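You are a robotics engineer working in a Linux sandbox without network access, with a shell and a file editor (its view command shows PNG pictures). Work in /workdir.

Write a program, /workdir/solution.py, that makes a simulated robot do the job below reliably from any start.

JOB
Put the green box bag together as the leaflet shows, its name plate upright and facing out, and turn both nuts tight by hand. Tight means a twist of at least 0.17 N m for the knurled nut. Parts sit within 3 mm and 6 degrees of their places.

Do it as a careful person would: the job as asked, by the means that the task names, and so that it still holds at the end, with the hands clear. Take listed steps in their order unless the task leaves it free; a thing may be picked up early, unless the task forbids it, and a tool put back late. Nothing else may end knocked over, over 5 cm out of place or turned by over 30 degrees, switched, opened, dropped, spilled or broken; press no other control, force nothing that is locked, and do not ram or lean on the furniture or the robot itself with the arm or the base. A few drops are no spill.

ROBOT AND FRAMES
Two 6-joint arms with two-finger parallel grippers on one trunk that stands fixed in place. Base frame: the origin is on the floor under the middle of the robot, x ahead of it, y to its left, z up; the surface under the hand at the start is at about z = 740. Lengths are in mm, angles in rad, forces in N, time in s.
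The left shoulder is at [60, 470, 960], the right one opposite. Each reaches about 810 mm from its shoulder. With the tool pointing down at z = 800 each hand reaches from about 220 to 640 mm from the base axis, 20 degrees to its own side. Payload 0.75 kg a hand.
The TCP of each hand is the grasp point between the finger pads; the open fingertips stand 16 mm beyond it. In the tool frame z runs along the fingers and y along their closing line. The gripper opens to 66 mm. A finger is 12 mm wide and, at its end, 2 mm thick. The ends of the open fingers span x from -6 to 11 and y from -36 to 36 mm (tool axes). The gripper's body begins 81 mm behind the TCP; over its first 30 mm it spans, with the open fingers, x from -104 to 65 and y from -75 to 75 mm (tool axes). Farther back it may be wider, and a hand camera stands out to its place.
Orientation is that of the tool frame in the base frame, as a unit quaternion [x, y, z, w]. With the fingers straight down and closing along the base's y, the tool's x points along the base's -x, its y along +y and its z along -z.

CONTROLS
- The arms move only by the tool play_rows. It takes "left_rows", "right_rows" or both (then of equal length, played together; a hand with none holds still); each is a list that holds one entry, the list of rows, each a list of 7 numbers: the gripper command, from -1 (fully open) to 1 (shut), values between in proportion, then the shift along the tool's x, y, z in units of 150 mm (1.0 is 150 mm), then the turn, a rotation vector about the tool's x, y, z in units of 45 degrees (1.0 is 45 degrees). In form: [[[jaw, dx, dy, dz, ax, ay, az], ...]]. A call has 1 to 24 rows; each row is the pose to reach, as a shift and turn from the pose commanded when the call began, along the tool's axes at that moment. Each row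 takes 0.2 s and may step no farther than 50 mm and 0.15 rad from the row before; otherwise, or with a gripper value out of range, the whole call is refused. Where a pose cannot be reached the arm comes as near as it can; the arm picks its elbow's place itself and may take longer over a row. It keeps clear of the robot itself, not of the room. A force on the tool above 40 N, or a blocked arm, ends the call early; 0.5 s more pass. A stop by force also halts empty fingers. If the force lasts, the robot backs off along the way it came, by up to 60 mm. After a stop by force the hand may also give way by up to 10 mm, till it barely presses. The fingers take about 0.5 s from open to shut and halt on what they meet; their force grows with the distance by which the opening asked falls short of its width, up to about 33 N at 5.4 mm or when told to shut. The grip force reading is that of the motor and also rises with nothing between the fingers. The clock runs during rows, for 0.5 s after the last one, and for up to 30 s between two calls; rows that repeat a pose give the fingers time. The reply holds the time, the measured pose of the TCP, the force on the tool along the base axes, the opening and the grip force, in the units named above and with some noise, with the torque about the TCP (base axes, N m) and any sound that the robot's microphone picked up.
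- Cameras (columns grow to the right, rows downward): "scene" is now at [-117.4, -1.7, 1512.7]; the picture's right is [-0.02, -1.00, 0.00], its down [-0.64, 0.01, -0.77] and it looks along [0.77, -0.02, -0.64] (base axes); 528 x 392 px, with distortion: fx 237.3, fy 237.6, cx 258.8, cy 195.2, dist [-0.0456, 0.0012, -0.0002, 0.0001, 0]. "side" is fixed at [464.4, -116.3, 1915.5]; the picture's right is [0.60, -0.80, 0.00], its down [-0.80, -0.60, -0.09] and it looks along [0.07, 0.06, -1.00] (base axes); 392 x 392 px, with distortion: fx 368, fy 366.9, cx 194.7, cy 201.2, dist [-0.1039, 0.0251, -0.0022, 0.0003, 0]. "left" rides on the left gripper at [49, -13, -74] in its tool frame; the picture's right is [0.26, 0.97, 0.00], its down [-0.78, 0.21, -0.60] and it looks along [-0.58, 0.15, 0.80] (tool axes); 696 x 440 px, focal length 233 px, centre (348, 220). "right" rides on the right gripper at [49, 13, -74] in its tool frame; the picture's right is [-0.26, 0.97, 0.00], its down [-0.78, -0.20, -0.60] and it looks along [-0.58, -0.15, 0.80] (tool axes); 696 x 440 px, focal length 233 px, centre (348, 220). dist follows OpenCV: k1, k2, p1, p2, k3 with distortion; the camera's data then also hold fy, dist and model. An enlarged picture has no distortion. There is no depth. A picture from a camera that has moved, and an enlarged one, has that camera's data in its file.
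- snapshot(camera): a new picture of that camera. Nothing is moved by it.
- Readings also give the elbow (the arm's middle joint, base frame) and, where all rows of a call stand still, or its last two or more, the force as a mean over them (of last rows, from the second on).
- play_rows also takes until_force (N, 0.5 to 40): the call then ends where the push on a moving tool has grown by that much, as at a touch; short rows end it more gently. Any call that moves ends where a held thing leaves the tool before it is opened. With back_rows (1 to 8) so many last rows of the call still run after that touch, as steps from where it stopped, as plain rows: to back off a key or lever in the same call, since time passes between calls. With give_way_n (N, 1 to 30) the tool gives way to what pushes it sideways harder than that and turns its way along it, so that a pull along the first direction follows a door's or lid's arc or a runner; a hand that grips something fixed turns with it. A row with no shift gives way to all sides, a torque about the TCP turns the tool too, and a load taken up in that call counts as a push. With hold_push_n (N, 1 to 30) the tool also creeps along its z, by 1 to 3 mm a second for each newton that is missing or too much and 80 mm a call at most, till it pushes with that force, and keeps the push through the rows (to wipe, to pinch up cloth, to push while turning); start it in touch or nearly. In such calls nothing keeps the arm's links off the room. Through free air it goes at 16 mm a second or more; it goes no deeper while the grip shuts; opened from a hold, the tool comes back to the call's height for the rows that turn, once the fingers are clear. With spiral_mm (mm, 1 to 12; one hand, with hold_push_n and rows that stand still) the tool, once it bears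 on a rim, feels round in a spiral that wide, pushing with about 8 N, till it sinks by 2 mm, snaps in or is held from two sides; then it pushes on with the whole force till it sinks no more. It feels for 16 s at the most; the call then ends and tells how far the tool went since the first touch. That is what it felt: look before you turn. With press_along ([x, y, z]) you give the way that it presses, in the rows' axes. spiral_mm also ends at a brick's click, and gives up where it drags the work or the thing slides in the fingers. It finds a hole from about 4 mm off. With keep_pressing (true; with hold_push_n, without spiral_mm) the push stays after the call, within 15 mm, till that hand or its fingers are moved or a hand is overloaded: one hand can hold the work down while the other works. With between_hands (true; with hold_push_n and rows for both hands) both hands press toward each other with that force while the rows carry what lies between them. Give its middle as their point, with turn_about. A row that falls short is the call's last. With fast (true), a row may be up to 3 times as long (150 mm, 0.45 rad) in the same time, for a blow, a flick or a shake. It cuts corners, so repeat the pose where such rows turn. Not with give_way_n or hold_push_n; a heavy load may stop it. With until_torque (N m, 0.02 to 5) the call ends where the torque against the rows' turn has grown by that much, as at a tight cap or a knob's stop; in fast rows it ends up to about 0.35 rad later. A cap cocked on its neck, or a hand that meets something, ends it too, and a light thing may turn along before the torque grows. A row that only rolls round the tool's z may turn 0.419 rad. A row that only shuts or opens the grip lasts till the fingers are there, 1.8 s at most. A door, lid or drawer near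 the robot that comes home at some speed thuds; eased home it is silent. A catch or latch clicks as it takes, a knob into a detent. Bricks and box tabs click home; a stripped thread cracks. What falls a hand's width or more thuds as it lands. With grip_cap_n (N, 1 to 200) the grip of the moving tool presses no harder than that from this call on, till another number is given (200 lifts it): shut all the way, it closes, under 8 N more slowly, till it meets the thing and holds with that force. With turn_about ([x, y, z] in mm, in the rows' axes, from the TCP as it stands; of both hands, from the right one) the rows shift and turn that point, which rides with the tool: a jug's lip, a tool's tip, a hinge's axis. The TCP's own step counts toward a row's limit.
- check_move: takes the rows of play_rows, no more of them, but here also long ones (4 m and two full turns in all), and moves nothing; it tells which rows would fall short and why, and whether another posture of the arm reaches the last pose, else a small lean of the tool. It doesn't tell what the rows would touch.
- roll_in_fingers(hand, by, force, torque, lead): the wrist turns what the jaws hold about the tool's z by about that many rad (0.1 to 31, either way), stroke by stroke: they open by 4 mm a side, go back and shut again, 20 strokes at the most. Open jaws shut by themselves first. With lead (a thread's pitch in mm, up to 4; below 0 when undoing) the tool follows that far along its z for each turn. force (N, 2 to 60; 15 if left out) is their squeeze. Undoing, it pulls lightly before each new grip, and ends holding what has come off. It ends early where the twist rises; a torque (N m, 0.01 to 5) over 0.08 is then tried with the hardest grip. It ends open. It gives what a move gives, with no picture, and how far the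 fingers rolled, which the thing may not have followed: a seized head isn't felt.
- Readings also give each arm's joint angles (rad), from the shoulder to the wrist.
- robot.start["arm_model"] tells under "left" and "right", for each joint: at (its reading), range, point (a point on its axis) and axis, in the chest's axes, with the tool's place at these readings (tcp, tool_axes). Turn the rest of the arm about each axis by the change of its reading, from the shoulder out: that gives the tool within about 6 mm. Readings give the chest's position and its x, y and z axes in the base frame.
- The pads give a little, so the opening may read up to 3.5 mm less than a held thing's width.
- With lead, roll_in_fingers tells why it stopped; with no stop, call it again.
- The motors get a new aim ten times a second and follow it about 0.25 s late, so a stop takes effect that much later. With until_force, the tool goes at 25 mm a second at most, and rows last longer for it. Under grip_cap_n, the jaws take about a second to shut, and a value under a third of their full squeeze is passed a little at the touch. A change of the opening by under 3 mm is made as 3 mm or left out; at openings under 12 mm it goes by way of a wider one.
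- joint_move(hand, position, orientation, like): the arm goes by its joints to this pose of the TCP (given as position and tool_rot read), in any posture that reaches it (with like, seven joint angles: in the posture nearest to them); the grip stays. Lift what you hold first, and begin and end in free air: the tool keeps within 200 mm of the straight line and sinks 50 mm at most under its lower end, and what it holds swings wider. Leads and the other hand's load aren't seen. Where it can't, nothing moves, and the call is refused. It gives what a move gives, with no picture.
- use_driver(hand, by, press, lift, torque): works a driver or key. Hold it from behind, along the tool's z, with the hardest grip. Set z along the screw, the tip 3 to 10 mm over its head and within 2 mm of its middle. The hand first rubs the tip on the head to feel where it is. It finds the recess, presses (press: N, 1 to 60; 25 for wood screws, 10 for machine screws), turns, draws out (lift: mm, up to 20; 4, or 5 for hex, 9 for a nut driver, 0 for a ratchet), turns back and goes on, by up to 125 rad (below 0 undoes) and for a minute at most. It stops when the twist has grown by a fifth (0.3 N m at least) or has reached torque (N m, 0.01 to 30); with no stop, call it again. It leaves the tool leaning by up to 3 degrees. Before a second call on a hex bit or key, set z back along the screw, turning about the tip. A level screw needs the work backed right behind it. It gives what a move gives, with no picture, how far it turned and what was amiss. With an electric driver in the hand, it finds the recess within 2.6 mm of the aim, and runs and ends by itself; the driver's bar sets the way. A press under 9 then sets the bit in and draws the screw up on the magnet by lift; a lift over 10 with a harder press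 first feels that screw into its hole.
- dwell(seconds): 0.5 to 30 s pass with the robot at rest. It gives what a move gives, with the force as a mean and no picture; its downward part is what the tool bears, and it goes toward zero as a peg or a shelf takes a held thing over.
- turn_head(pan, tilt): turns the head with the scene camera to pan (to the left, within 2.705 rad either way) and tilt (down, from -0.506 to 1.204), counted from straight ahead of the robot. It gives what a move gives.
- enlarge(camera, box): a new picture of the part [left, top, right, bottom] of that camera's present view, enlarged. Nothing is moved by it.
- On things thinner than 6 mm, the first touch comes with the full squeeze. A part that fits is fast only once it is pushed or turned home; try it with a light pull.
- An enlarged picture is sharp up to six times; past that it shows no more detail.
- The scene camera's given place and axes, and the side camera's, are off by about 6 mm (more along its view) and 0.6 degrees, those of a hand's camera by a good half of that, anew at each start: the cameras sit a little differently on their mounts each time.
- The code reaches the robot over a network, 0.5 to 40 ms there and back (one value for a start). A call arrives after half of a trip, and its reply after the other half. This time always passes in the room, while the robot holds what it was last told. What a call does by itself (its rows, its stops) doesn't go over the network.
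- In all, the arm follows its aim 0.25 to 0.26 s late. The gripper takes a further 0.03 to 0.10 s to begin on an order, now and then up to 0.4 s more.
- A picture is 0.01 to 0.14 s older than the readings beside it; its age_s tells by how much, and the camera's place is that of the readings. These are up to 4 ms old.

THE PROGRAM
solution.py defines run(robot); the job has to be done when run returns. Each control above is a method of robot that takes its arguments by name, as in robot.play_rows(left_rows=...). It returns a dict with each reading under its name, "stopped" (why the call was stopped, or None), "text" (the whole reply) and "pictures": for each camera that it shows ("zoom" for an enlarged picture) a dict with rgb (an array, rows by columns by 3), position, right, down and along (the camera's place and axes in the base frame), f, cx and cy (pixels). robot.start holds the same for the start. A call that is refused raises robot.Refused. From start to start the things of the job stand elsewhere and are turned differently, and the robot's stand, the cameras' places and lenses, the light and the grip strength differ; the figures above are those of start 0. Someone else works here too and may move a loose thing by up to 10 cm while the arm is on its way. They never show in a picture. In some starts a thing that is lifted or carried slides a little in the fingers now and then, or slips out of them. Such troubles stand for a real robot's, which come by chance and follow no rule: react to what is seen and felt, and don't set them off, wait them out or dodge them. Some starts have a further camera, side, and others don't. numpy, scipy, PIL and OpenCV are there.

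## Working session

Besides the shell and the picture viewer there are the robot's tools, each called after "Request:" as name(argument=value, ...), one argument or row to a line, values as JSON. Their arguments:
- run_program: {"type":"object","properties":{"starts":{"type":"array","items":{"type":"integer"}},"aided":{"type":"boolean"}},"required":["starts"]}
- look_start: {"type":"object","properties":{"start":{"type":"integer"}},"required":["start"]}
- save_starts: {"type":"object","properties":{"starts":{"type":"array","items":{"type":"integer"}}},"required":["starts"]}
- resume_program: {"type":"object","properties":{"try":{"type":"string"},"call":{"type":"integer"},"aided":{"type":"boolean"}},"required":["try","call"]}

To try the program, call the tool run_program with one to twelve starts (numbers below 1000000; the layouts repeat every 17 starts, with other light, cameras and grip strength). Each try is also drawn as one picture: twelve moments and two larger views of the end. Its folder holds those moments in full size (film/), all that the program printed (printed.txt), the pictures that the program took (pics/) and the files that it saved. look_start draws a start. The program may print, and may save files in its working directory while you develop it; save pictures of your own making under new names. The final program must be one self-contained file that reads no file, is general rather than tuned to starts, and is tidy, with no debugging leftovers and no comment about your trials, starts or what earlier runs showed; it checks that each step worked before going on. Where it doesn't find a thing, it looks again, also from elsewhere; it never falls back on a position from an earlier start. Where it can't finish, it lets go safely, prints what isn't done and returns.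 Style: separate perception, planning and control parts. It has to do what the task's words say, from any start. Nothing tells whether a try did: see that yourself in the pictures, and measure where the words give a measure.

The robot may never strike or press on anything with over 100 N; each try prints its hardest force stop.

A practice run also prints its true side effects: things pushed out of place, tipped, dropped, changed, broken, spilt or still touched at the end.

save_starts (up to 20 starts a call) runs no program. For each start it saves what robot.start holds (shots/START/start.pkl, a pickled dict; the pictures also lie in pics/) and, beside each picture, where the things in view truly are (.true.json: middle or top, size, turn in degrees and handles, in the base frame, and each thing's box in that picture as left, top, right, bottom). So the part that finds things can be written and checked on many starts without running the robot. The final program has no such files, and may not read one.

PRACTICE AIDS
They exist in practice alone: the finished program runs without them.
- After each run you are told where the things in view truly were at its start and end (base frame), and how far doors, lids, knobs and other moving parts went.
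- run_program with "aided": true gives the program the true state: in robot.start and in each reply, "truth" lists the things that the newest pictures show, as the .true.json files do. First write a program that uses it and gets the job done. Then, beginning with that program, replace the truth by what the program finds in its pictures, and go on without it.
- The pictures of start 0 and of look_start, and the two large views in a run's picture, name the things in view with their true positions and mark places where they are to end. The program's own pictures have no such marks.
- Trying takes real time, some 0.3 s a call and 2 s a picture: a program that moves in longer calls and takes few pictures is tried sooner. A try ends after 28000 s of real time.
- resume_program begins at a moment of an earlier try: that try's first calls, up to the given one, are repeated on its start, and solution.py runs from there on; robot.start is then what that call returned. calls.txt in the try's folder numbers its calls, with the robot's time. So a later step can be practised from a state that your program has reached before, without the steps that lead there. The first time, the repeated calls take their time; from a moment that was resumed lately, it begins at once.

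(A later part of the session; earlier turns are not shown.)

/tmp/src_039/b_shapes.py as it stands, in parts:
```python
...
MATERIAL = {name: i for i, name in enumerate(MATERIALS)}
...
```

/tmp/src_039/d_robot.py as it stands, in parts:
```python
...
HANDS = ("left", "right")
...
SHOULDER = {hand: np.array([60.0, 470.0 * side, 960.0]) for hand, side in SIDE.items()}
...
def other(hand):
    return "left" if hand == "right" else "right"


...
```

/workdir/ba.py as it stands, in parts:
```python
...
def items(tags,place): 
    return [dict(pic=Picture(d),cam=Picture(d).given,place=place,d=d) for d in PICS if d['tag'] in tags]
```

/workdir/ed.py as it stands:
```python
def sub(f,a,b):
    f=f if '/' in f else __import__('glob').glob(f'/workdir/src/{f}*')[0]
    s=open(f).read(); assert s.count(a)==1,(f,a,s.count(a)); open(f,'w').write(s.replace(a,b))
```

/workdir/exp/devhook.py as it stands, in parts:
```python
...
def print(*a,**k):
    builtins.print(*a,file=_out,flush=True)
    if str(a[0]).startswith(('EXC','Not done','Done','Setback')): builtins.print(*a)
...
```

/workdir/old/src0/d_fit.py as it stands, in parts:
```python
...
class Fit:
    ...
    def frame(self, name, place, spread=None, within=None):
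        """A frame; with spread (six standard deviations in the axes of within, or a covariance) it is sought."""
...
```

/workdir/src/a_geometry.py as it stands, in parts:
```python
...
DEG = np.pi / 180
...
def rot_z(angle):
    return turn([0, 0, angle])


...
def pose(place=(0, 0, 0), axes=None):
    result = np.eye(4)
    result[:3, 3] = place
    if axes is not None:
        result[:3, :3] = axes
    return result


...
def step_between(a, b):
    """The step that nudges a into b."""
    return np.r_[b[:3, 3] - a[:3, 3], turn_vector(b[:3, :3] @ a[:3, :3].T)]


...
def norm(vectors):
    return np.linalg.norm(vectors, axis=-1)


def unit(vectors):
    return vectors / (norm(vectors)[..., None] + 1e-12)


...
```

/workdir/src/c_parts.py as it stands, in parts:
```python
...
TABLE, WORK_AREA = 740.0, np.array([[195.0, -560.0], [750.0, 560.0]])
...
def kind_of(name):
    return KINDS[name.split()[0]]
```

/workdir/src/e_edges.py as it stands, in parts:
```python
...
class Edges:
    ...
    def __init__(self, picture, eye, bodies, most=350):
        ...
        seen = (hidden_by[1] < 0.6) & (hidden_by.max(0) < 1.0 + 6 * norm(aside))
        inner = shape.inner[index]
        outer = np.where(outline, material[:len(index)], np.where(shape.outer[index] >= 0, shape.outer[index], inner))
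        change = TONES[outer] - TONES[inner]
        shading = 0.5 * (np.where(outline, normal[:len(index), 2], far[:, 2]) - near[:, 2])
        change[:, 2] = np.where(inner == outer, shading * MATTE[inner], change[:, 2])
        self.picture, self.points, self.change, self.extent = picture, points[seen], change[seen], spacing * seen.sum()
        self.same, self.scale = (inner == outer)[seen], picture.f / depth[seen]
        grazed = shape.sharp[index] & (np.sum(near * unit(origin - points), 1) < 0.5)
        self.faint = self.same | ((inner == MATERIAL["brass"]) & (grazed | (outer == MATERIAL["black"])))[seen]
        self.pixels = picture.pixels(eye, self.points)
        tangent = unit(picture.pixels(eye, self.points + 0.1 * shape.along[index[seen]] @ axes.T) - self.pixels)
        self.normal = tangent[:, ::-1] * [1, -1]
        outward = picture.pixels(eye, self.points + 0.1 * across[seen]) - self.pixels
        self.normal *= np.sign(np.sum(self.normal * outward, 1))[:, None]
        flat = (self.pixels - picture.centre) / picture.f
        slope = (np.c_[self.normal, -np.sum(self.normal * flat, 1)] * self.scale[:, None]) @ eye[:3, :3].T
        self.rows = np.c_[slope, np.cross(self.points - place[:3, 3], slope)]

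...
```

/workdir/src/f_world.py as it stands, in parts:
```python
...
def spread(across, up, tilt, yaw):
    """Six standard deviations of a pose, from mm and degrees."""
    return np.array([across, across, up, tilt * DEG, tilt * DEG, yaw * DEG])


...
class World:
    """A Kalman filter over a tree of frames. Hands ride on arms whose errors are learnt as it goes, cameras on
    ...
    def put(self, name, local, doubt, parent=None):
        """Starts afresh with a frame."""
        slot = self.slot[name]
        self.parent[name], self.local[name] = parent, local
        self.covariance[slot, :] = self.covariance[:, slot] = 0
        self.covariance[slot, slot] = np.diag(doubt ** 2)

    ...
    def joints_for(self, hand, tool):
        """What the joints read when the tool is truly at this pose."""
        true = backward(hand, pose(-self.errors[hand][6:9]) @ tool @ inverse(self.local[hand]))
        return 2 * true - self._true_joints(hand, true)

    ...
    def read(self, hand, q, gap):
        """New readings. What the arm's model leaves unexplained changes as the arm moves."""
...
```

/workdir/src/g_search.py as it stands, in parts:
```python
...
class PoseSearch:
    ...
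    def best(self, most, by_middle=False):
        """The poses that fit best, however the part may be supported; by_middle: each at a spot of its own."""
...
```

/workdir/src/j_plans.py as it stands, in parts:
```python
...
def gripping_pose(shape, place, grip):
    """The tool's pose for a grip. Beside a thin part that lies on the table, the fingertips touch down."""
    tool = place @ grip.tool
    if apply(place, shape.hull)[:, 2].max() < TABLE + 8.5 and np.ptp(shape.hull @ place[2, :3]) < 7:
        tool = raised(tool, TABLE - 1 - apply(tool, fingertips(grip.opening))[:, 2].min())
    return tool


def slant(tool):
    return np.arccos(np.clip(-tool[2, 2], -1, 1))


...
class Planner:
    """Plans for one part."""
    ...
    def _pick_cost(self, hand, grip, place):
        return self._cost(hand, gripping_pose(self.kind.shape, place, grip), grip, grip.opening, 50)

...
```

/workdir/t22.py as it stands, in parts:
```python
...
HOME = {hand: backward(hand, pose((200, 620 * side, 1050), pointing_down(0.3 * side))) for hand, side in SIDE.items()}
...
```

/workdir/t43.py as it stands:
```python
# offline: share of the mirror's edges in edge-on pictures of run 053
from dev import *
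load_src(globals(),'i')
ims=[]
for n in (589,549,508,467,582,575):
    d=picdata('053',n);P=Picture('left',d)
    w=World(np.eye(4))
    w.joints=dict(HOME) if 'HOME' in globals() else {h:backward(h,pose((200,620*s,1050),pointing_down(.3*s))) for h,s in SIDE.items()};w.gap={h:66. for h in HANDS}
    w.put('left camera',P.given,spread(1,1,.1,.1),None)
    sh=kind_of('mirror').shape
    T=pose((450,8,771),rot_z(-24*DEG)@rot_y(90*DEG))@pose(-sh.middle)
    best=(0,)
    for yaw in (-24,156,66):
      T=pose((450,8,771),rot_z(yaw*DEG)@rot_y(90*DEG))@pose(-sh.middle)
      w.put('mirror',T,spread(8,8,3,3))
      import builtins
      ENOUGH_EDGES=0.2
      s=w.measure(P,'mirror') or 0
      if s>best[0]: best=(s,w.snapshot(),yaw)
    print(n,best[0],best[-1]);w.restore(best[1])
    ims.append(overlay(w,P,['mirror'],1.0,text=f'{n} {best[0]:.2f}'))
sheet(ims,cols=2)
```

View /workdir/pics/m.png

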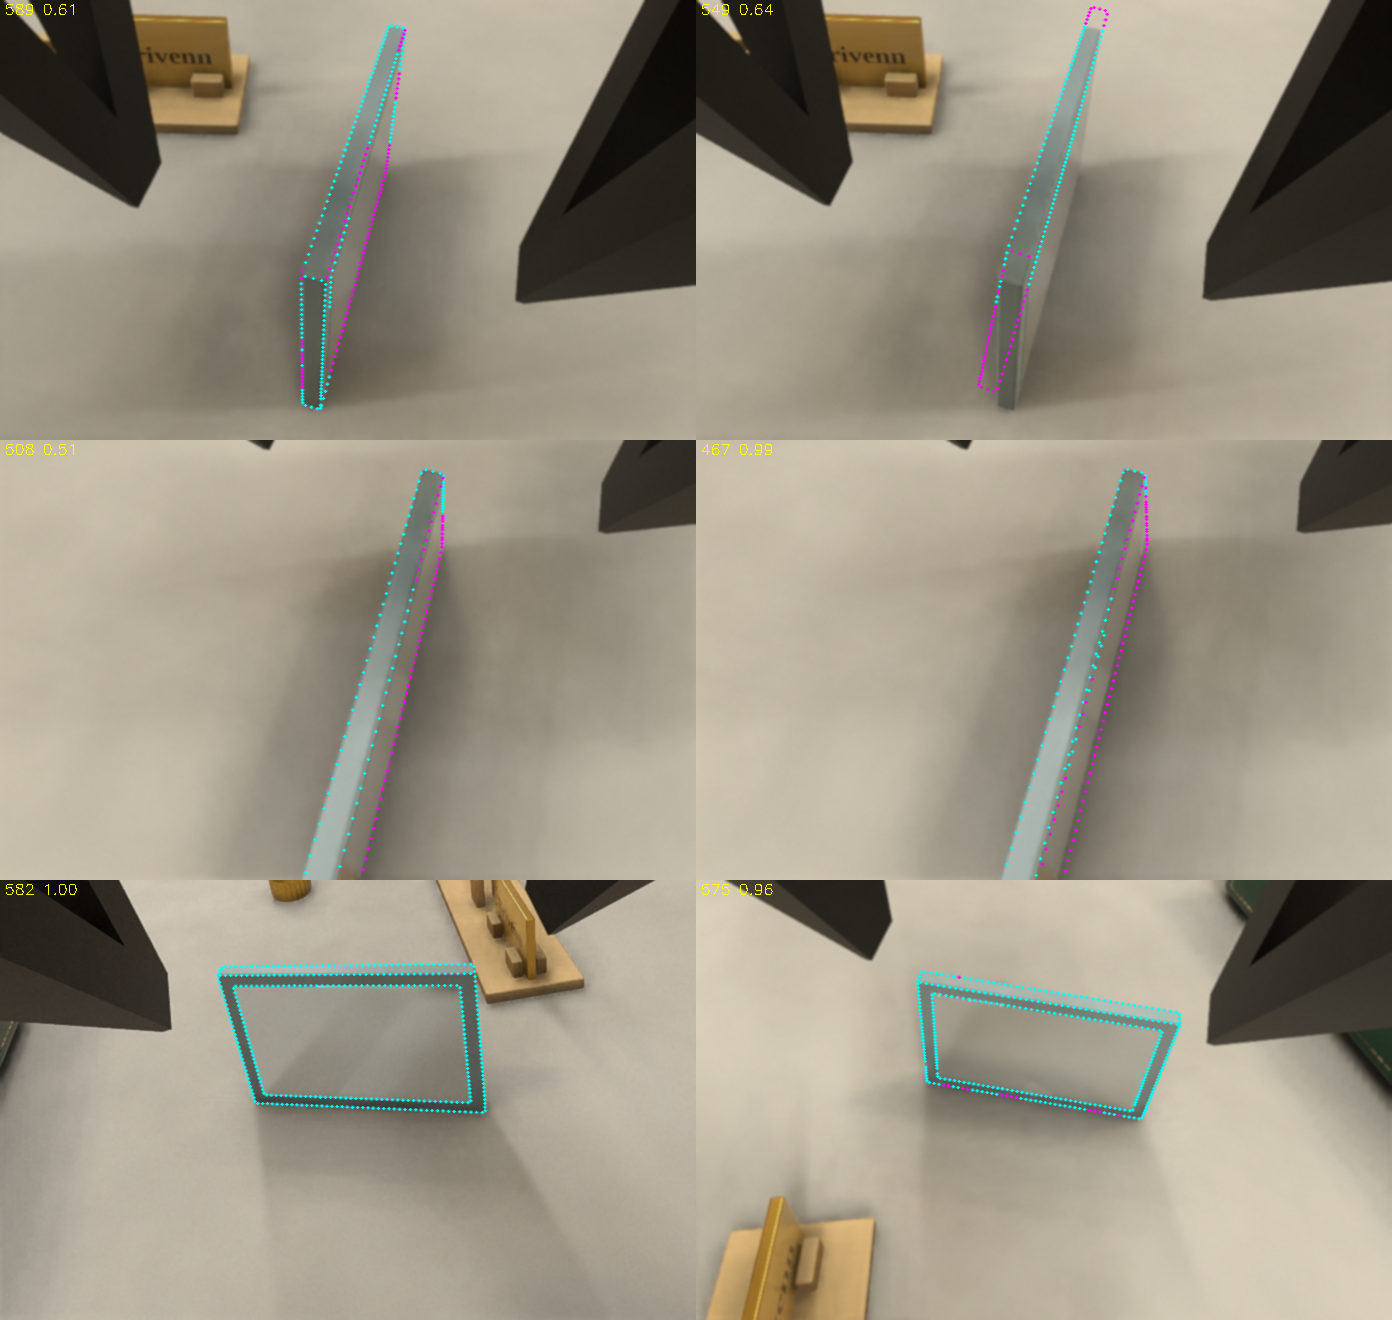

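```bash
cd /workdir && cat ed.py && python3 - <<'EOF'
import pickle
d=pickle.load(open('shots/0/start.pkl','rb'))
m=d['arm_model']['right']
for k,v in m.items():
    if isinstance(v,list) and v and isinstance(v[0],dict):
        for j in v: print(j)
    else: print(k,v)
EOF
cat src/k_control.py
```

```text
def sub(f,a,b):
    f=f if '/' in f else __import__('glob').glob(f'/workdir/src/{f}*')[0]
    s=open(f).read(); assert s.count(a)==1,(f,a,s.count(a)); open(f,'w').write(s.replace(a,b))
at [1.05226, 0.2419, 0.0, 1.26606, 0.00122, 1.64934, 1.04772]
range [[-3.05433, 3.05433], [-1.81514, 1.22173], [0.0, 0.0], [0.03491, 3.10669], [-3.05433, 3.05433], [-1.8326, 2.19911], [-3.05433, 3.05433]]
point [[60.0, -470.0, -48.1], [60.0, -470.0, 0.0], [60.0, -470.0, 0.0], [124.3, -357.3, 277.0], [223.2, -184.0, 289.5], [272.7, -97.3, 295.8], [271.7, -98.7, 191.1]]
axis [[0.0, 0.0, 1.0], [-0.8686, 0.4956, 0.0], [0.0, 0.0, 0.0], [-0.8686, 0.4956, 0.0], [0.4946, 0.8669, 0.0627], [-0.8686, 0.4955, 0.0012], [-0.0089, -0.013, -0.9999]]
slides [False, False, False, False, False, False, False]
tcp [271.0, -99.9, 96.1]
tool_axes [[-1.0, -0.0038, 0.0081], [-0.0039, 0.9999, -0.013], [-0.0081, -0.013, -0.9999]]


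# =============================================================================
# Control: the arms
# =============================================================================

class Link:
    """Calls the robot, and hands each reply's readings to the world."""

    def __init__(self, robot, world):
        self.robot, self.world, self.last = robot, world, robot.start
        self._read(robot.start)

    def _read(self, reply):
        self.last = reply
        for hand in HANDS:
            q = np.delete(reply[hand + "_joint angles"], 2)
            slope = jacobian(hand, q)[:3]
            miss = reply[hand + "_position"] - forward(hand, q)[:3, 3]
            q = q + slope.T @ np.linalg.solve(slope @ slope.T + 150 ** 2 * np.eye(3), miss)
            self.world.read(hand, q, reply[hand + "_finger_gap"])

    def call(self, control, **arguments):
        try:
            reply = getattr(self.robot, control)(**arguments)
        except self.robot.Refused as refusal:
            raise Setback(f"{control} was refused: {refusal}") from refusal
        if "left_joint angles" in reply:
            self._read(reply)
        return reply


class Arm:
    """The joints stop short of their command by their friction. That is made up for, and a pose is met best when
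    every joint comes in from the same side each time."""

    FRICTION = np.array([2.3, 14, 4.5, 2.7, 2, 3.4]) / 1000
    RUN_UP = np.array([16, 20, 12, 22, 14, 22]) / 1000
    EASE_IN = (0.3, 0.55, 0.75, 0.88, 0.96, 1.0)
    FIRM_TOUCH = 15.0

    def __init__(self, link, world, hand):
        self.link, self.world, self.hand = link, world, hand
        self.command, self.opening = world.joints[hand], WIDEST
        self.sag, self.side = np.array([0, 18, 7, 0, 2, 0]) / 1000, np.ones(6)

    @property
    def tool(self):
        return self.world.place(self.hand)

    @property
    def gap(self):
        return self.world.gap[self.hand]

    @property
    def push(self):
        """The force with which the tool bears down."""
        return self.link.last[self.hand + "_ft_force"][2]

    @property
    def twist(self):
        """The torque with which the wrist, pointing down, turns clockwise."""
        return self.link.last[self.hand + "_moment"][2]

    def _rows(self, commands):
        start = inverse(forward(self.hand, self.command))
        steps = [step_between(np.eye(4), start @ forward(self.hand, q)) for q in commands]
        jaw = 1 - 2 * self.opening / WIDEST
        return {self.hand + "_rows": [[[jaw, *(s[:3] / 150).tolist(), *(s[3:] / (45 * DEG)).tolist()] for s in steps]]}

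    def _play(self, commands, **options):
        for first in range(0, len(commands), 24):
            part = commands[first:first + 24]
            reply = self.link.call("play_rows", **self._rows(part), **options)
            self.command = part[-1]
            if reply["stopped"] or np.abs(self.world.joints[self.hand] - self.command).max() > 0.15:
                self.command = self.world.joints[self.hand]
                raise Setback(f"the {self.hand} arm was stopped: {reply['stopped']}")

    def _aim(self):
        """The joint angles that the present command is meant to give."""
        return self.command + self.sag - self.FRICTION * self.side

    def _commands(self, joints):
        """Commands that bring the joints to these angles one after another, in spite of sag and friction."""
        commands, before = [], self._aim()
        for q in joints:
            turning = (q - before) * self.side < -0.002
            self.side = np.where(turning, -self.side, self.side)
            before = np.where((q - before) * self.side > 0, q, before)
            commands.append(q - self.sag + self.FRICTION * self.side)
        return commands

    def _learn(self, rate):
        self.sag = self.sag + rate * (self.world.joints[self.hand] - self._aim())

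    def _paced(self, path, pace):
        """Rows along a path of joint angles, starting and ending gently."""
        fine = np.vstack([np.linspace(a, b, int(np.abs(b - a).max() / 0.04) + 2) for a, b in zip(path, path[1:])])
        tools = [forward(self.hand, q) for q in fine]
        steps = np.array([step_between(a, b) for a, b in zip(tools, tools[1:])])
        time = np.r_[0, np.cumsum(np.maximum(norm(steps[:, :3]), 290 * norm(steps[:, 3:])) / pace + 1e-9)]
        count = int(np.ceil(time[-1])) + 2
        rates = np.minimum(np.minimum(np.arange(1, count + 1), np.arange(count, 0, -1)), 3)
        rates = rates if 3 * time[-1] <= 1.05 * rates.sum() else np.insert(rates, count // 2, 3)
        at = np.cumsum(rates) / rates.sum() * time[-1]
        return list(np.array([np.interp(at, time, joint) for joint in fine.T]).T)

    def follow(self, path, pace=30.0, free=True, **options):
        self._play(self._commands(self._paced(path, pace)), **options)
        if free:
            self._learn(0.6)

    def line(self, *goals, pace=8.0, **options):
        """Goes straight to one pose after another."""
        start = self.world.tool_at(self.hand, self._aim())
        tools = [start]
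        for a, b in zip((start, *goals), goals):
            step = step_between(a, b)
            count = int(max(norm(step[:3]), 200 * norm(step[3:])) / 15) + 1
            tools += [nudged(a, step * (k + 1) / count) for k in range(count)]
        self.follow([self.world.joints_for(self.hand, tool) for tool in tools], pace, free=False, **options)

    def _relax(self):
        """Stops pushing on what the tool has met, but stays in touch."""
        self._play([self.command + self.world.joints[self.hand] - self._aim()] * 2)

    def sink(self, goal):
        """Goes straight to a pose, and makes up for it where the joints stop a little short without a touch."""
        along = unit(step_between(self.tool, goal)[:3])
        self.line(goal, pace=5)
        for _ in range(2):
            if 1.2 < step_between(self.tool, goal)[:3] @ along < 6 and self.push < 4.5:
                self._learn(0.8)
                self.line(goal, pace=5)
        if self.push > self.FIRM_TOUCH:
            self._relax()

    def lower(self, goal):
        """Goes straight down to a pose, or until what the hand holds bears on something. The joints' friction can
        feel like a touch, so only a second one is believed."""
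        for _ in range(2):
            try:
                return self.line(goal, pace=3, until_force=self.FIRM_TOUCH)
            except Setback:
                self._relax()

    def move_by(self, way, pace):
        self.line(pose(way) @ self.world.tool_at(self.hand, self._aim()), pace=pace)

    def rise(self, by, pace=8.0):
        self.move_by(by * UP, pace)

    def press(self, force, level):
        """Sinks in small steps until the tool is down at a level and pushes with a force; tells whether it does."""
        for _ in range(25):
            if self.push > force * (1 if self.tool[2, 3] < level + 2.5 else 2.5):
                return True
            self.rise(-1.5, 1.5)
        return False

    def rolled_to(self, angle):
        """The roll that brings the wrist to an angle from the middle of its range."""
        return angle + SIDE[self.hand] * self.command[5]

    def roll(self, angle, sink=0.0, step=0.14, **options):
        """Turns the tool about its own axis, sinking a little on the way; tells whether it got all the way round."""
        change = np.linalg.solve(jacobian(self.hand, self._aim()), [0, 0, -sink, 0, 0, 0])
        change[5] -= SIDE[self.hand] * angle
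        count = int(abs(angle) / step) + 1
        commands = self.command + np.outer(np.arange(1, count + 1) / count, change)
        slack = (self.world.joints[self.hand] - self.command) * [1, 1, 1, 1, 1, 0]
        try:
            for part in np.array_split(commands, int(abs(angle) / 2.9) + 1):
                self._play(part, **options)
        except Setback:
            self._play([self.command - slack])
            return False
        return True

    def unwind(self):
        """Takes the twist off the wrist."""
        self._play([np.r_[self.command[:5], self.world.joints[self.hand][5]]] * 2)

    def travel(self, goal):
        self.follow(Surroundings(self.world, self.hand).route(goal, max(self.gap, self.opening)))

    def get_clear(self):
        path = Surroundings(self.world, self.hand).way_out(self.gap)
        if len(path) > 1:
            self.follow(path, 10.0)

    def jump(self, q):
        """Goes by its joints through free air; this also tells the robot the command outright."""
        tool = forward(self.hand, q)
        self.link.call("joint_move", hand=self.hand, position=tool[:3, 3].tolist(),
                       orientation=Rotation.from_matrix(tool[:3, :3]).as_quat().tolist(),
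                       like=np.insert(q, 2, 0).tolist())
        self.command = q

    def miss(self, goal, points, along):
        """How far points that ride on the tool are from where they should be: across a direction, and along it."""
        off = apply(self.tool, points) - apply(goal, points)
        return norm(off - np.outer(off @ along, along)).max(), np.abs(off @ along).max()

    def settle(self, goal, points, along, tolerance, tries=10):
        """Comes in along a direction, again and again, until the points (tool frame) are where the goal has them."""
        q = self.world.joints_for(self.hand, goal)
        back = self.world.joints_for(self.hand, pose(-12 * along) @ goal)
        side = np.where(q - back < -0.003, -1.0, 1.0)
        run_up = back - side * self.RUN_UP
        for k in range(tries):
            self._play(self._commands(self._paced([self._aim(), back], 20) + [run_up]
                                      + [run_up + (q - run_up) * share for share in self.EASE_IN]))
            across, short = self.miss(goal, points, along)
            self._learn(0.85 if across > 2 or short > 3 else 0.4)
            if max(across / tolerance, short / 1.2) < 1 + 0.1 * k:
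                return True
        return False

    def pause(self):
        self._play([self.command] * 3)

    def let_fingers_settle(self):
        for _ in range(5):
            before = self.gap
            self.pause()
            if abs(self.gap - before) < 0.5:
                return

    def open_to(self, opening):
        self.opening = min(opening, WIDEST)
        self.pause()

    def shut(self, force):
        self.opening = 0.0
        self._play([self.command] * 5, grip_cap_n=force)
```

```bash
cd /workdir && cat > e2.py <<'EOF'
from ed import sub
sub('e','''        grazed = shape.sharp[index] & (np.sum(near * unit(origin - points), 1) < 0.5)
        self.faint = self.same | ((inner == MATERIAL["brass"]) & (grazed | (outer == MATERIAL["black"])))[seen]
''','''        facing, shiny = np.sum(near * unit(origin - points), 1), np.isin(inner, (MATERIAL["steel"], MATERIAL["glass"]))
        dull = (inner == MATERIAL["brass"]) & ((shape.sharp[index] & (facing < 0.5)) | (outer == MATERIAL["black"]))
        self.faint = self.same | (dull | (shiny & (facing < 0.2)))[seen]  # metal seen at a slant mirrors what is near
''')
EOF
python3 e2.py && python3 t43.py; for d in runs/039* runs/040* runs/052*; do echo "$d: $(grep -h 'review_table' $d/log.txt | tail -n +2 | grep -o "unknown \[.*\]" | grep -v '\[\]' | sort -u | tr '\n' ' ') | $(grep -h '^Setback' $d/log.txt | cut -c10-60 | sort -u | tr '\n' ';')"; done | cut -c6-230
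```

```text
589 0.709349593495935 156
549 0.5970149253731343 -24
508 0.75 156
467 0.9863013698630136 -24
582 1.0 -24
575 0.9563758389261745 -24
039_start29:  | 
039_start30:  | 
039_start31: unknown ['handle'] unknown ['lining'] unknown ['nut 1'] unknown ['plate']  | no hand gets at the plate;the left arm was stopped: stopped in row 14 (left h;the left arm was stopped: stopped in row 5 (left ha;the l
039_start32:  | 
039_start33:  | 
039_start34:  | 
039_start35:  | 
039_start36:  | the left hand doesn't see the lining;
039_start38:  | 
039_start45:  | 
040_start103:  | 
040_start104: unknown ['handle']  | the right arm was stopped: stopped in row 7 (right ;
040_start105:  | 
040_start106: unknown ['divider 1']  | the left arm was stopped: stopped in row 5 (left ha;
040_start107:  | 
040_start108:  | 
040_start109: unknown ['nut 2']  | 
040_start110:  | the left hand doesn't see the washer 1;
040_start111:  | the nut 2 isn't where it was;
040_start112:  | 
040_start113: unknown ['plate']  | the plate isn't held the way that was planned;
040_start114: unknown ['plate']  | the left arm was stopped: stopped in row 1 (left ha;the left hand doesn't see the lining;the plate isn't held the way that was planned;
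052_start400:  | 
052_start401:  | the left hand doesn't see the washer 1;
052_start402: unknown ['lining']  | no hand gets at the lining;the left hand doesn't see the lining;
052_start403: unknown ['nut 2']  | the left arm was stopped: stopped in row 6 (left ha;the lining can't be lined up with its place;
052_start404: unknown ['plate']  | the plate isn't held the way that was planned;
052_start405: unknown ['lining']  | the left arm was stopped: stopped in row 5 (left ha;
052_start406:  | 
052_start407: unknown ['nut 1'] unknown ['washer 2']  | the left arm was stopped: stopped in row 17 (left h;the right arm was stopped: stopped in row 17 (right;
052_start408:  | 
052_start409:  | the right hand doesn't see the nut 2;
052_start410:  | the left hand doesn't see the lining;
052_start411:  | 
```

```bash
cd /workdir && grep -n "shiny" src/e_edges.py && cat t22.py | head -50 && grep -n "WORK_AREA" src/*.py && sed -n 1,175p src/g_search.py
```

```text
74:        facing, shiny = np.sum(near * unit(origin - points), 1), np.isin(inner, (MATERIAL["steel"], MATERIAL["glass"]))
76:        self.faint = self.same | (dull | (shiny & (facing < 0.2)))[seen]  # metal seen at a slant mirrors what is near
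# offline planning test on truth layouts
from dev import *
load_src(globals(),'j')
HOME = {hand: backward(hand, pose((200, 620 * side, 1050), pointing_down(0.3 * side))) for hand, side in SIDE.items()}
NAME={'box bag':'bag','panel holder':'holder','rim rest':'rest','bag lining':'lining','bag handle':'handle','knurled nut':'nut','leather washer':'washer'}
WORK_PLACE = pose((264, 12, TABLE), rot_z(-90 * DEG))
def in_work_place(name, place):
    points = apply(inverse(WORK_PLACE) @ place, kind_of(name).shape.cloud)
    return (np.abs(points[:, :2]) < (165, 95)).all(1).any()
def truth_world(s):
    w=World(np.eye(4))
    for h in HANDS: w.read(h,HOME[h],66)
    L=layout(s)
    if not any(t['name']=='panel holder' for t in L):
        if s==13: L.append(dict(name='panel holder',centre=[612,208],yaw=-70))
        if s==14: L.append(dict(name='panel holder',centre=[600,373],yaw=-101))
    for t in sorted(L,key=lambda t:-t['centre'][1]):
        n=NAME.get(t['name'])
        if not n: continue
        if n in('nut','washer'): n+=' 1' if n+' 1' not in w.local else ' 2'
        T=pose((t['centre'][0]+4*(n=='bag'),t['centre'][1],TABLE),rot_z(t['yaw']*DEG));w.put(n,T,spread(1,1,1,1))
    return w
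def d(c): return f"{c.hand[0]}{c.grip.lean/DEG:.0f}:{c.cost:.1f}" if c.hand else 'NONE'
if __name__=='__main__':
  print({k:len(all_grips(v)) for k,v in KINDS.items()})
  for s in map(int,sys.argv[1:]):
    w=truth_world(s);t=time.time();out=[]
    bag0=w.place('bag')
    for n in SEATS:
        if w.knows(n) and in_work_place(n,w.place(n)):
            P=Planner(w,n);picks=P.picks(w.place(n));w.local['bag']=WORK_PLACE;c=P.relay(picks);w.local['bag']=bag0
            out.append(f"clear {n} {d(c)}")
            if c.hand: w.put(n,c.goal,spread(1,1,1,1))
    P=Planner(w,'bag');c=P.to_place(P.picks(w.place('bag')),WORK_PLACE);out.append('bag '+d(c));w.local['bag']=WORK_PLACE
    for n in SEATS:
        if not w.knows(n): out.append(n+' ?');w.put(n,SEATS[n],spread(1,1,1,1),'bag');continue
        t1=time.time();P=Planner(w,n);c=P.to_seat(w.place(n));o=f"{n[:3]} "
        if not c.hand:
            r=P.relay(P.picks(w.place(n)));o+=f"R({d(r)} {r.goal[:2,3].astype(int) if r.hand else ''} {time.time()-t1:.0f}s) "
            if r.hand: c=P.to_seat(r.goal)
        out.append(o+d(c)+(f" h{P.release_height(c.hand,seat_of(w,n)@c.goal@c.grip.tool,c.grip.parting):.0f}" if c.hand else ''))
        w.put(n,SEATS[n],spread(1,1,1,1),'bag')
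    print(s,f'{time.time()-t:.0f}s',' | '.join(out),flush=True)
src/c_parts.py:7:TABLE, WORK_AREA = 740.0, np.array([[195.0, -560.0], [750.0, 560.0]])
src/f_world.py:43:        self.last_place = {name: pose((*WORK_AREA.mean(0), TABLE)) for name in THINGS}
src/g_search.py:47:        table = picture.pixels(eye, box(*np.linspace(*WORK_AREA, 60).T, (TABLE,)))[None]
src/g_search.py:75:        low, high = WORK_AREA[0] - self.BORDER * self.CELL, WORK_AREA[1] + self.BORDER * self.CELL
src/g_search.py:142:        bare = np.isinf(depth) & ((spots > WORK_AREA[0] - 20) & (spots < WORK_AREA[1])).all(-1)
src/m_job.py:43:        near = np.r_[np.clip(apply(self.world.last_place[name], kind_of(name).shape.middle)[:2], *WORK_AREA), TABLE]


# =============================================================================
# Perception: finding things on the table by colour and outline
# =============================================================================

MAYBE = 0.3
# Hue (degrees, as against the table's colour), its range, and the least strength of colour.
HUES = {"green": (152, 25, 0.2), "red": (-3, 20, 0.45), "brass": (72, 10, 0.3), "tan": (56, 9, 0.17),
        "amber": (47, 13, 0.42)}


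def template(bodies, count=110):
    """Points just inside and a little outside the outer edges of some (shape, pose) bodies, with their materials."""
    columns = []
    for shape, place in bodies:
        inside, outside = (shape.at + way * unit(shape.n1 + shape.n2) for way in (-2.0, 5.0))
        hull = ConvexHull(shape.points).equations
        exposed = (outside @ hull[:, :3].T + hull[:, 3]).max(1) > 2
        telling = shape.trusted & (shape.outer < 0) & (shape.inner != MATERIAL["steel"])
        weights = shape.length * telling * (0.1 + exposed)
        columns.append((apply(place, inside), apply(place, outside), shape.inner, weights))
    inside, outside, materials, lengths = map(np.concatenate, zip(*columns))
    sums = np.cumsum(lengths / np.sqrt(np.bincount(materials, lengths)[materials] + 1e-9))
    pick = np.searchsorted(sums, (np.arange(count) + 0.5) / count * sums[-1])
    return inside[pick], outside[pick], materials[pick]


def likenesses(tones, table_tones):
    """For each material, how much a picture's tones look like it, going by tones that are mostly the table's."""
    tones = tones - np.median(table_tones[table_tones[:, 2] >= np.percentile(table_tones[:, 2], 40)], 0)
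    hue, strength, dark = np.arctan2(tones[..., 1], tones[..., 0]), norm(tones[..., :2]), tones[..., 2] < -0.75
    maps = {name: np.exp(-0.5 * (wrapped(hue - middle * DEG) / (reach * DEG)) ** 4)
            * np.clip(2 * strength / least - 1.3, 0, 1) for name, (middle, reach, least) in HUES.items()}
    maps["brass"] = np.maximum(maps["brass"], (tones[..., 2] > -0.1) & (strength > 0.25) & (abs(hue - 1.6) < 0.45))
    maps["steel"] = np.clip((-tones[..., :2] @ (0.88, 0.47) - 0.018) / 0.035, 0, 1) * (tones[..., 1] < 0.04)
    maps["table"] = np.exp(-(strength / 0.075) ** 4) * ~dark * (1 - maps["steel"])
    maps["black"] = dark & (strength < 0.17)
    return {MATERIAL[name]: values.astype(np.float32) for name, values in maps.items()}


class Sorted:
    """A picture sorted into materials. What is dark or taken up by a known body may hide anything."""

    def __init__(self, picture, eye, known):
        self.picture, self.eye = picture, eye
        table = picture.pixels(eye, box(*np.linspace(*WORK_AREA, 60).T, (TABLE,)))[None]
        maps = likenesses(tone(picture.smooth), tone(picture.colours(table))[picture.holds(table)])
        unknown = self._taken_up(known) | (maps[MATERIAL["black"]] > 0)
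        self.maps = {material: np.where(unknown, np.float32(MAYBE), values) for material, values in maps.items()}

    def _taken_up(self, bodies):
        mask = np.zeros(self.picture.size[::-1], np.uint8)
        for shape, place in bodies:
            for corners in shape.corners:
                corners = apply(place, corners)
                if apply(inverse(self.eye), corners)[:, 2].min() > 20:
                    cv2.fillConvexPoly(mask, cv2.convexHull(self.picture.pixels(self.eye, corners).astype(np.int32)), 1)
        return cv2.dilate(mask, np.ones((5, 5), np.uint8)) > 0

    def likeness(self, material, points):
        """How likely the material is at a table (two axes) of points; below zero where they are out of view."""
        pixels = self.picture.pixels(self.eye, points).astype(np.float32)
        values = cv2.remap(self.maps[material], pixels, None, cv2.INTER_LINEAR, borderMode=cv2.BORDER_REPLICATE)
        return np.where(self.picture.holds(pixels, 0), values, np.float32(-1))


class Overview:
    """Some pictures of the table, in which to try a thing at every place and turn."""

    CELL, BORDER = 3.0, 50

    def __init__(self, pictures, world, known):
        self.views = [Sorted(picture, world.place(picture.camera), world.bodies(known)) for picture in pictures]
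        low, high = WORK_AREA[0] - self.BORDER * self.CELL, WORK_AREA[1] + self.BORDER * self.CELL
        self.grid = np.stack(np.meshgrid(*map(np.arange, low, high, [self.CELL] * 2), indexing="ij"), -1)
        self.levels = {}

    def _likeness(self, material, points):
        values = np.max([view.likeness(material, points) for view in self.views], 0)
        return np.where(values < 0, np.float32(MAYBE), values)

    def _level(self, material, z):
        if (material, z) not in self.levels:
            points = np.dstack([self.grid, np.full(self.grid.shape[:2], TABLE + z)])
            self.levels[material, z] = self._likeness(material, points)
        return self.levels[material, z]

    def score(self, bodies):
        """How much of some bodies shows at their place; well under MAYBE means that they aren't there."""
        points, _, materials = template(bodies)
        return sum(self._likeness(m, points[None, materials == m]).sum() for m in set(materials)) / len(points)

    def matches(self, bodies, turns, most=3):
        """The best (score, pose) for a group of bodies that stands on the table, at one of the turns."""
        inside, outside, materials = template(bodies)
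        rows, columns = np.array(self.grid.shape[:2]) - 2 * self.BORDER
        scores = np.zeros((len(turns), rows, columns), np.float32)
        for points, weight in ((outside, -0.5), (inside, 1.0)):
            levels = [self._level(m, 3 * round(z / 3)) for m, z in zip(materials, points[:, 2])]
            for score, yaw in zip(scores, turns):
                cells = np.round((points @ rot_z(yaw).T)[:, :2] / self.CELL).astype(int) + self.BORDER
                total = sum(level[i:i + rows, j:j + columns] for level, (i, j) in zip(levels, cells))
                score += weight / len(points) * total
        found = []
        for _ in range(most):
            k, i, j = np.unravel_index(scores.argmax(), scores.shape)
            at = self.grid[i + self.BORDER, j + self.BORDER]
            found.append((scores[k, i, j], pose((*at, TABLE), rot_z(turns[k]))))
            scores[:, max(i - 6, 0):i + 7, max(j - 6, 0):j + 7] = 0
        return [(score, place) for score, place in found if score > 0.25]


def guesses(overview, name, load):
    """Poses that the colours suggest for a thing that stands upright and carries a load of parts, best first."""
    kind = kind_of(name)
    loads = [(kind_of(part).shape, offset) for part, offset in load.items()
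             if name != "bag" or part in ("rim", "handle")]
    turns = [0.0] if kind.is_round else np.arange(0, 360 / len(kind.alike), 4) * DEG
    return [place for _, place in overview.matches([(kind.shape, np.eye(4))] + loads, turns)]


# =============================================================================
# Perception: finding a part that may lie anyhow
# =============================================================================

class Evidence:
    """Where a picture shows each material and the known things don't account for it (up to 1), and where they do
    account for what it shows (down to -1)."""

    STEP = 2

    def __init__(self, picture, world):
        self.picture, self.eye = picture, world.place(picture.camera)
        grid = np.dstack(np.meshgrid(*(np.arange(0, n, self.STEP) for n in picture.size)))
        self.rays = np.dstack([(grid - picture.centre) / picture.f, np.ones(grid.shape[:2])]) @ self.eye[:3, :3].T
        origin = self.eye[:3, 3]
        bodies = [body for body in world.in_the_way(picture.camera, None) if body[0] is not SHADE]
        depth, expected = (a.reshape(grid.shape[:2]) for a in cast(bodies, origin, self.rays.reshape(-1, 3))[:2])
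        to_table = (TABLE - origin[2]) / np.minimum(self.rays[..., 2], -1e-3)
        spots = (origin + self.rays * to_table[..., None])[..., :2]
        bare = np.isinf(depth) & ((spots > WORK_AREA[0] - 20) & (spots < WORK_AREA[1])).all(-1)
        self.depth = np.minimum(depth, to_table).astype(np.float32)
        self.scale = picture.f / self.STEP / np.median(to_table)
        tones = tone(picture.colours(grid))
        maps = likenesses(tones, tones[bare] if bare.sum() > 300 else tones.reshape(-1, 3))
        looks = maps | {MATERIAL["steel"]: 1.0}
        known = np.max([self._spread(expected == m, 2.5) * looks[m] for m in np.unique(expected)], 0)
        maps[MATERIAL["glass"]] = np.maximum(known, 0.3 * (tones[..., 2] > np.median(tones[..., 2]) - 0.75))
        maps[MATERIAL["steel"]] = np.maximum(0.7 * known, maps[MATERIAL["steel"]])
        sharp = np.array([(maps.get(m, known) - known) * (bare | np.isfinite(depth)) for m in MATERIAL.values()])
        sharp = np.array([np.minimum(values, cv2.medianBlur(values, 3)) for values in sharp.astype(np.float32)])
        self.maps = {reach: np.array([self._soften(values, reach) for values in sharp]) for reach in (3.0, 1.2, 0.0)}

    def _spread(self, values, reach):
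        size = 2 * round(reach * self.scale) + 1
        return cv2.dilate(values.astype(np.float32), cv2.getStructuringElement(cv2.MORPH_ELLIPSE, (size, size)))

    def _soften(self, values, reach):
        return cv2.GaussianBlur(self._spread(values, reach), (0, 0), max(reach * self.scale, 0.6))

    def score(self, places, skin, reach):
        """How well some poses of a skin cover what is unaccounted for; about 1 if all of it is in plain view."""
        points, normals, materials = skin
        seen = (inverse(self.eye) @ places).astype(np.float32)
        turns = seen[:, :3, :3].transpose(0, 2, 1)
        at = points.astype(np.float32) @ turns + seen[:, None, :3, 3]
        facing = -np.einsum("npk,npk->np", normals.astype(np.float32) @ turns, at) / norm(at)
        depth, (rows, columns) = np.maximum(at[..., 2], 1), self.depth.shape
        u, v = ((at[..., k] / depth * self.picture.f + self.picture.centre[k]) / self.STEP + 0.5 for k in (0, 1))
        inside = (u > 0) & (u < columns) & (v > 0) & (v < rows) & (depth > 20)
        cell = np.where(inside, v.astype(int) * columns + u.astype(int), 0)
        values = self.maps[reach].reshape(len(MATERIAL), -1)[materials, cell]
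        return 4 * np.mean(values * np.maximum(facing, 0) * (inside & (depth < self.depth.ravel()[cell] + 6)), 1)
```

```bash
cd /workdir && cat > e3.py <<'EOF'
from ed import sub
sub('j','''    def clears(self, shape):''','''    def is_like(self, other):
        step = step_between(self.tool, other.tool)
        return norm(step[:3]) < 15 and norm(step[3:]) < 22 * DEG

    def clears(self, shape):''')
sub('j','''    """Plans for one part."""

    def __init__(self, world, name, banned=()):
        self.world, self.name, self.kind, self.banned = world, name, kind_of(name), banned
''','''    """Plans for one part. failed: the hands and grips with which it hasn't been got so far."""

    def __init__(self, world, name, failed=()):
        self.world, self.name, self.kind, self.failed = world, name, kind_of(name), failed
''')
sub('j','''    def _grips(self, place, wanted=lambda grip: True):''','''    def _misgiving(self, hand, grip):
        """What speaks against a grip if it, or ones much like it, failed more than once."""
        return 8.0 * max(sum(hand == one and grip.is_like(tried) for one, tried in self.failed) - 1, 0)

    def _grips(self, place, wanted=lambda grip: True):''')
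sub('j','''        return [(cost, hand, grip) for cost, grip in sorted(grips, key=lambda pair: pair[0])
                for hand in hands if (hand, grip) not in self.banned]
''','''        return sorted(((cost + self._misgiving(hand, grip), hand, grip) for cost, grip in grips for hand in hands),
                      key=lambda way: way[0])
''')
sub('m','''        """A grip that has failed twice isn't tried again."""
        return Planner(self.world, name, [one for one in self.failed_grips if self.failed_grips.count(one) > 1])
''','''        return Planner(self.world, name, self.failed_grips)
''')
sub('d','JOINT_HIGH = np.array([3.0, 1.15,','JOINT_HIGH = np.array([3.0, 1.205,')
sub('i','''        return 6 * max(0.25 - in_joints, 0) + max(25 - body, 0) / 8 + max(6 - fingers, 0) / 8 + 0.05 * abs(q[5])
''','''        strain = 6 * max(0.25 - in_joints, 0) + 6 * max(q[1] - 0.9, 0) + 80 * max(q[1] - 1.15, 0) + 0.05 * abs(q[5])
        return strain + max(25 - body, 0) / 8 + max(6 - fingers, 0) / 8
''')
EOF
python3 e3.py
cat > t44.py <<'EOF'
# how far from the shoulder can a part be picked?  t44.py part
from t22 import *
w=World(np.eye(4))
for h in HANDS: w.read(h,HOME[h],66)
n=sys.argv[1];a=40*DEG
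for yaw in (range(0,180,15) if not kind_of(n).is_round else (0,7)):
    def place(r): return pose(SHOULDER['right']*[1,1,0]+(r*np.cos(a),r*np.sin(a),TABLE),rot_z(a+yaw*DEG))
    lo,hi=660,860;best=None
    while hi-lo>3:
        r=(lo+hi)/2;w.put(n,place(r),spread(1,1,1,1));P=Planner(w,n)
        p=next(((c,g) for c,h,g in P._grips(place(r))[::-1] if h=='right' and P._pick_cost(h,g,place(r))<np.inf),None)
        if p: lo=r;best=p[1]
        else: hi=r
    print(yaw,int(lo),best and (int(best.lean/DEG),best.pinch.frame[:3,3],int(slant(place(lo)@best.tool)/DEG),w.joints_for('right',gripping_pose(kind_of(n).shape,place(lo),best))),flush=True)
EOF
time python3 t44.py 'washer 1'; time python3 t44.py 'nut 1'; time python3 t44.py lining; time python3 t44.py handle
```

```text
0 722 (45, array([0. , 0. , 6.5]), 45, array([0.63, 1.2 , 0.77, 0.53, 0.47, 2.42]))
7 719 (40, array([0. , 0. , 6.5]), 40, array([0.67, 1.2 , 0.72, 0.19, 0.53, 2.86]))
0 724 (45, array([0., 0., 7.]), 45, array([ 0.77,  1.2 ,  0.77, -0.54,  0.47, -2.41]))
7 720 (50, array([0., 0., 7.]), 40, array([0.67, 1.2 , 0.73, 0.19, 0.53, 2.86]))
0 744 (45, array([  0., -29.,  78.]), 45, array([ 0.65,  1.2 ,  0.51,  0.06,  0.65, -0.08]))
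15 760 (50, array([ 0., 29., 78.]), 50, array([0.67, 1.2 , 0.58, 0.42, 0.55, 2.59]))
30 749 (50, array([ 0., 29., 78.]), 50, array([0.6 , 1.2 , 0.57, 0.72, 0.74, 2.14]))
45 756 (50, array([-78.,  -8.,  84.]), 50, array([ 0.78,  1.2 ,  0.54, -0.81,  0.94,  1.21]))
60 766 (50, array([-78.,  -8.,  84.]), 50, array([ 0.71,  1.19,  0.55, -0.65,  0.71,  0.88]))
75 761 (50, array([-78.,  -8.,  84.]), 50, array([ 0.64,  1.19,  0.55, -0.29,  0.56,  0.38]))
90 731 (45, array([-78.,  -8.,  84.]), 45, array([ 0.57,  1.19,  0.5 ,  0.15,  0.67, -0.21]))
105 761 (50, array([78., -8., 84.]), 50, array([ 0.76,  1.19,  0.55,  0.29,  0.56, -0.38]))
120 766 (50, array([78., -8., 84.]), 50, array([ 0.68,  1.19,  0.55,  0.65,  0.71, -0.88]))
135 756 (50, array([78., -8., 84.]), 50, array([ 0.61,  1.2 ,  0.54,  0.81,  0.94, -1.21]))
150 749 (50, array([ 0., 29., 78.]), 50, array([ 0.79,  1.2 ,  0.57, -0.72,  0.74, -2.14]))
165 760 (50, array([ 0., 29., 78.]), 50, array([ 0.72,  1.2 ,  0.58, -0.42,  0.55, -2.59]))
0 742 (45, array([ 0.,  0., 67.]), 48, array([0.61, 1.2 , 0.6 , 0.55, 0.62, 2.87]))
15 753 (45, array([ 0.,  0., 67.]), 48, array([ 0.71,  1.2 ,  0.58, -0.13,  0.51,  2.83]))
30 753 (40, array([ 0.,  0., 67.]), 48, array([ 0.7 ,  1.2 ,  0.59, -0.02,  0.5 ,  2.44]))
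45 753 (29, array([ 0.,  0., 67.]), 48, array([ 0.71,  1.2 ,  0.59, -0.1 ,  0.51,  2.24]))
60 749 (29, array([ 0.,  0., 67.]), 48, array([0.64, 1.2 , 0.59, 0.38, 0.56, 1.6 ]))
75 749 (14, array([ 0.,  0., 67.]), 46, array([0.67, 1.2 , 0.57, 0.18, 0.56, 1.58]))
90 744 (5, array([ 0.,  0., 67.]), 45, array([ 0.72,  1.2 ,  0.56, -0.19,  0.6 ,  1.74]))
105 749 (14, array([ 0.,  0., 67.]), 46, array([ 0.72,  1.2 ,  0.57, -0.17,  0.56,  1.54]))
120 752 (20, array([ 0.,  0., 67.]), 48, array([ 0.69,  1.19,  0.61,  0.09,  0.5 , -2.01]))
135 753 (29, array([ 0.,  0., 67.]), 48, array([ 0.69,  1.2 ,  0.59,  0.1 ,  0.51, -2.24]))
150 753 (40, array([ 0.,  0., 67.]), 48, array([ 0.7 ,  1.2 ,  0.59,  0.02,  0.5 , -2.44]))
165 753 (45, array([ 0.,  0., 67.]), 48, array([ 0.68,  1.2 ,  0.58,  0.13,  0.51, -2.83]))
real	0m0.921s
user	0m1.083s
sys	0m0.073s

real	0m1.259s
user	0m1.537s
sys	0m0.036s

real	0m1.246s
user	0m1.523s
sys	0m0.032s

real	0m2.420s
user	0m2.695s
sys	0m0.036s
```

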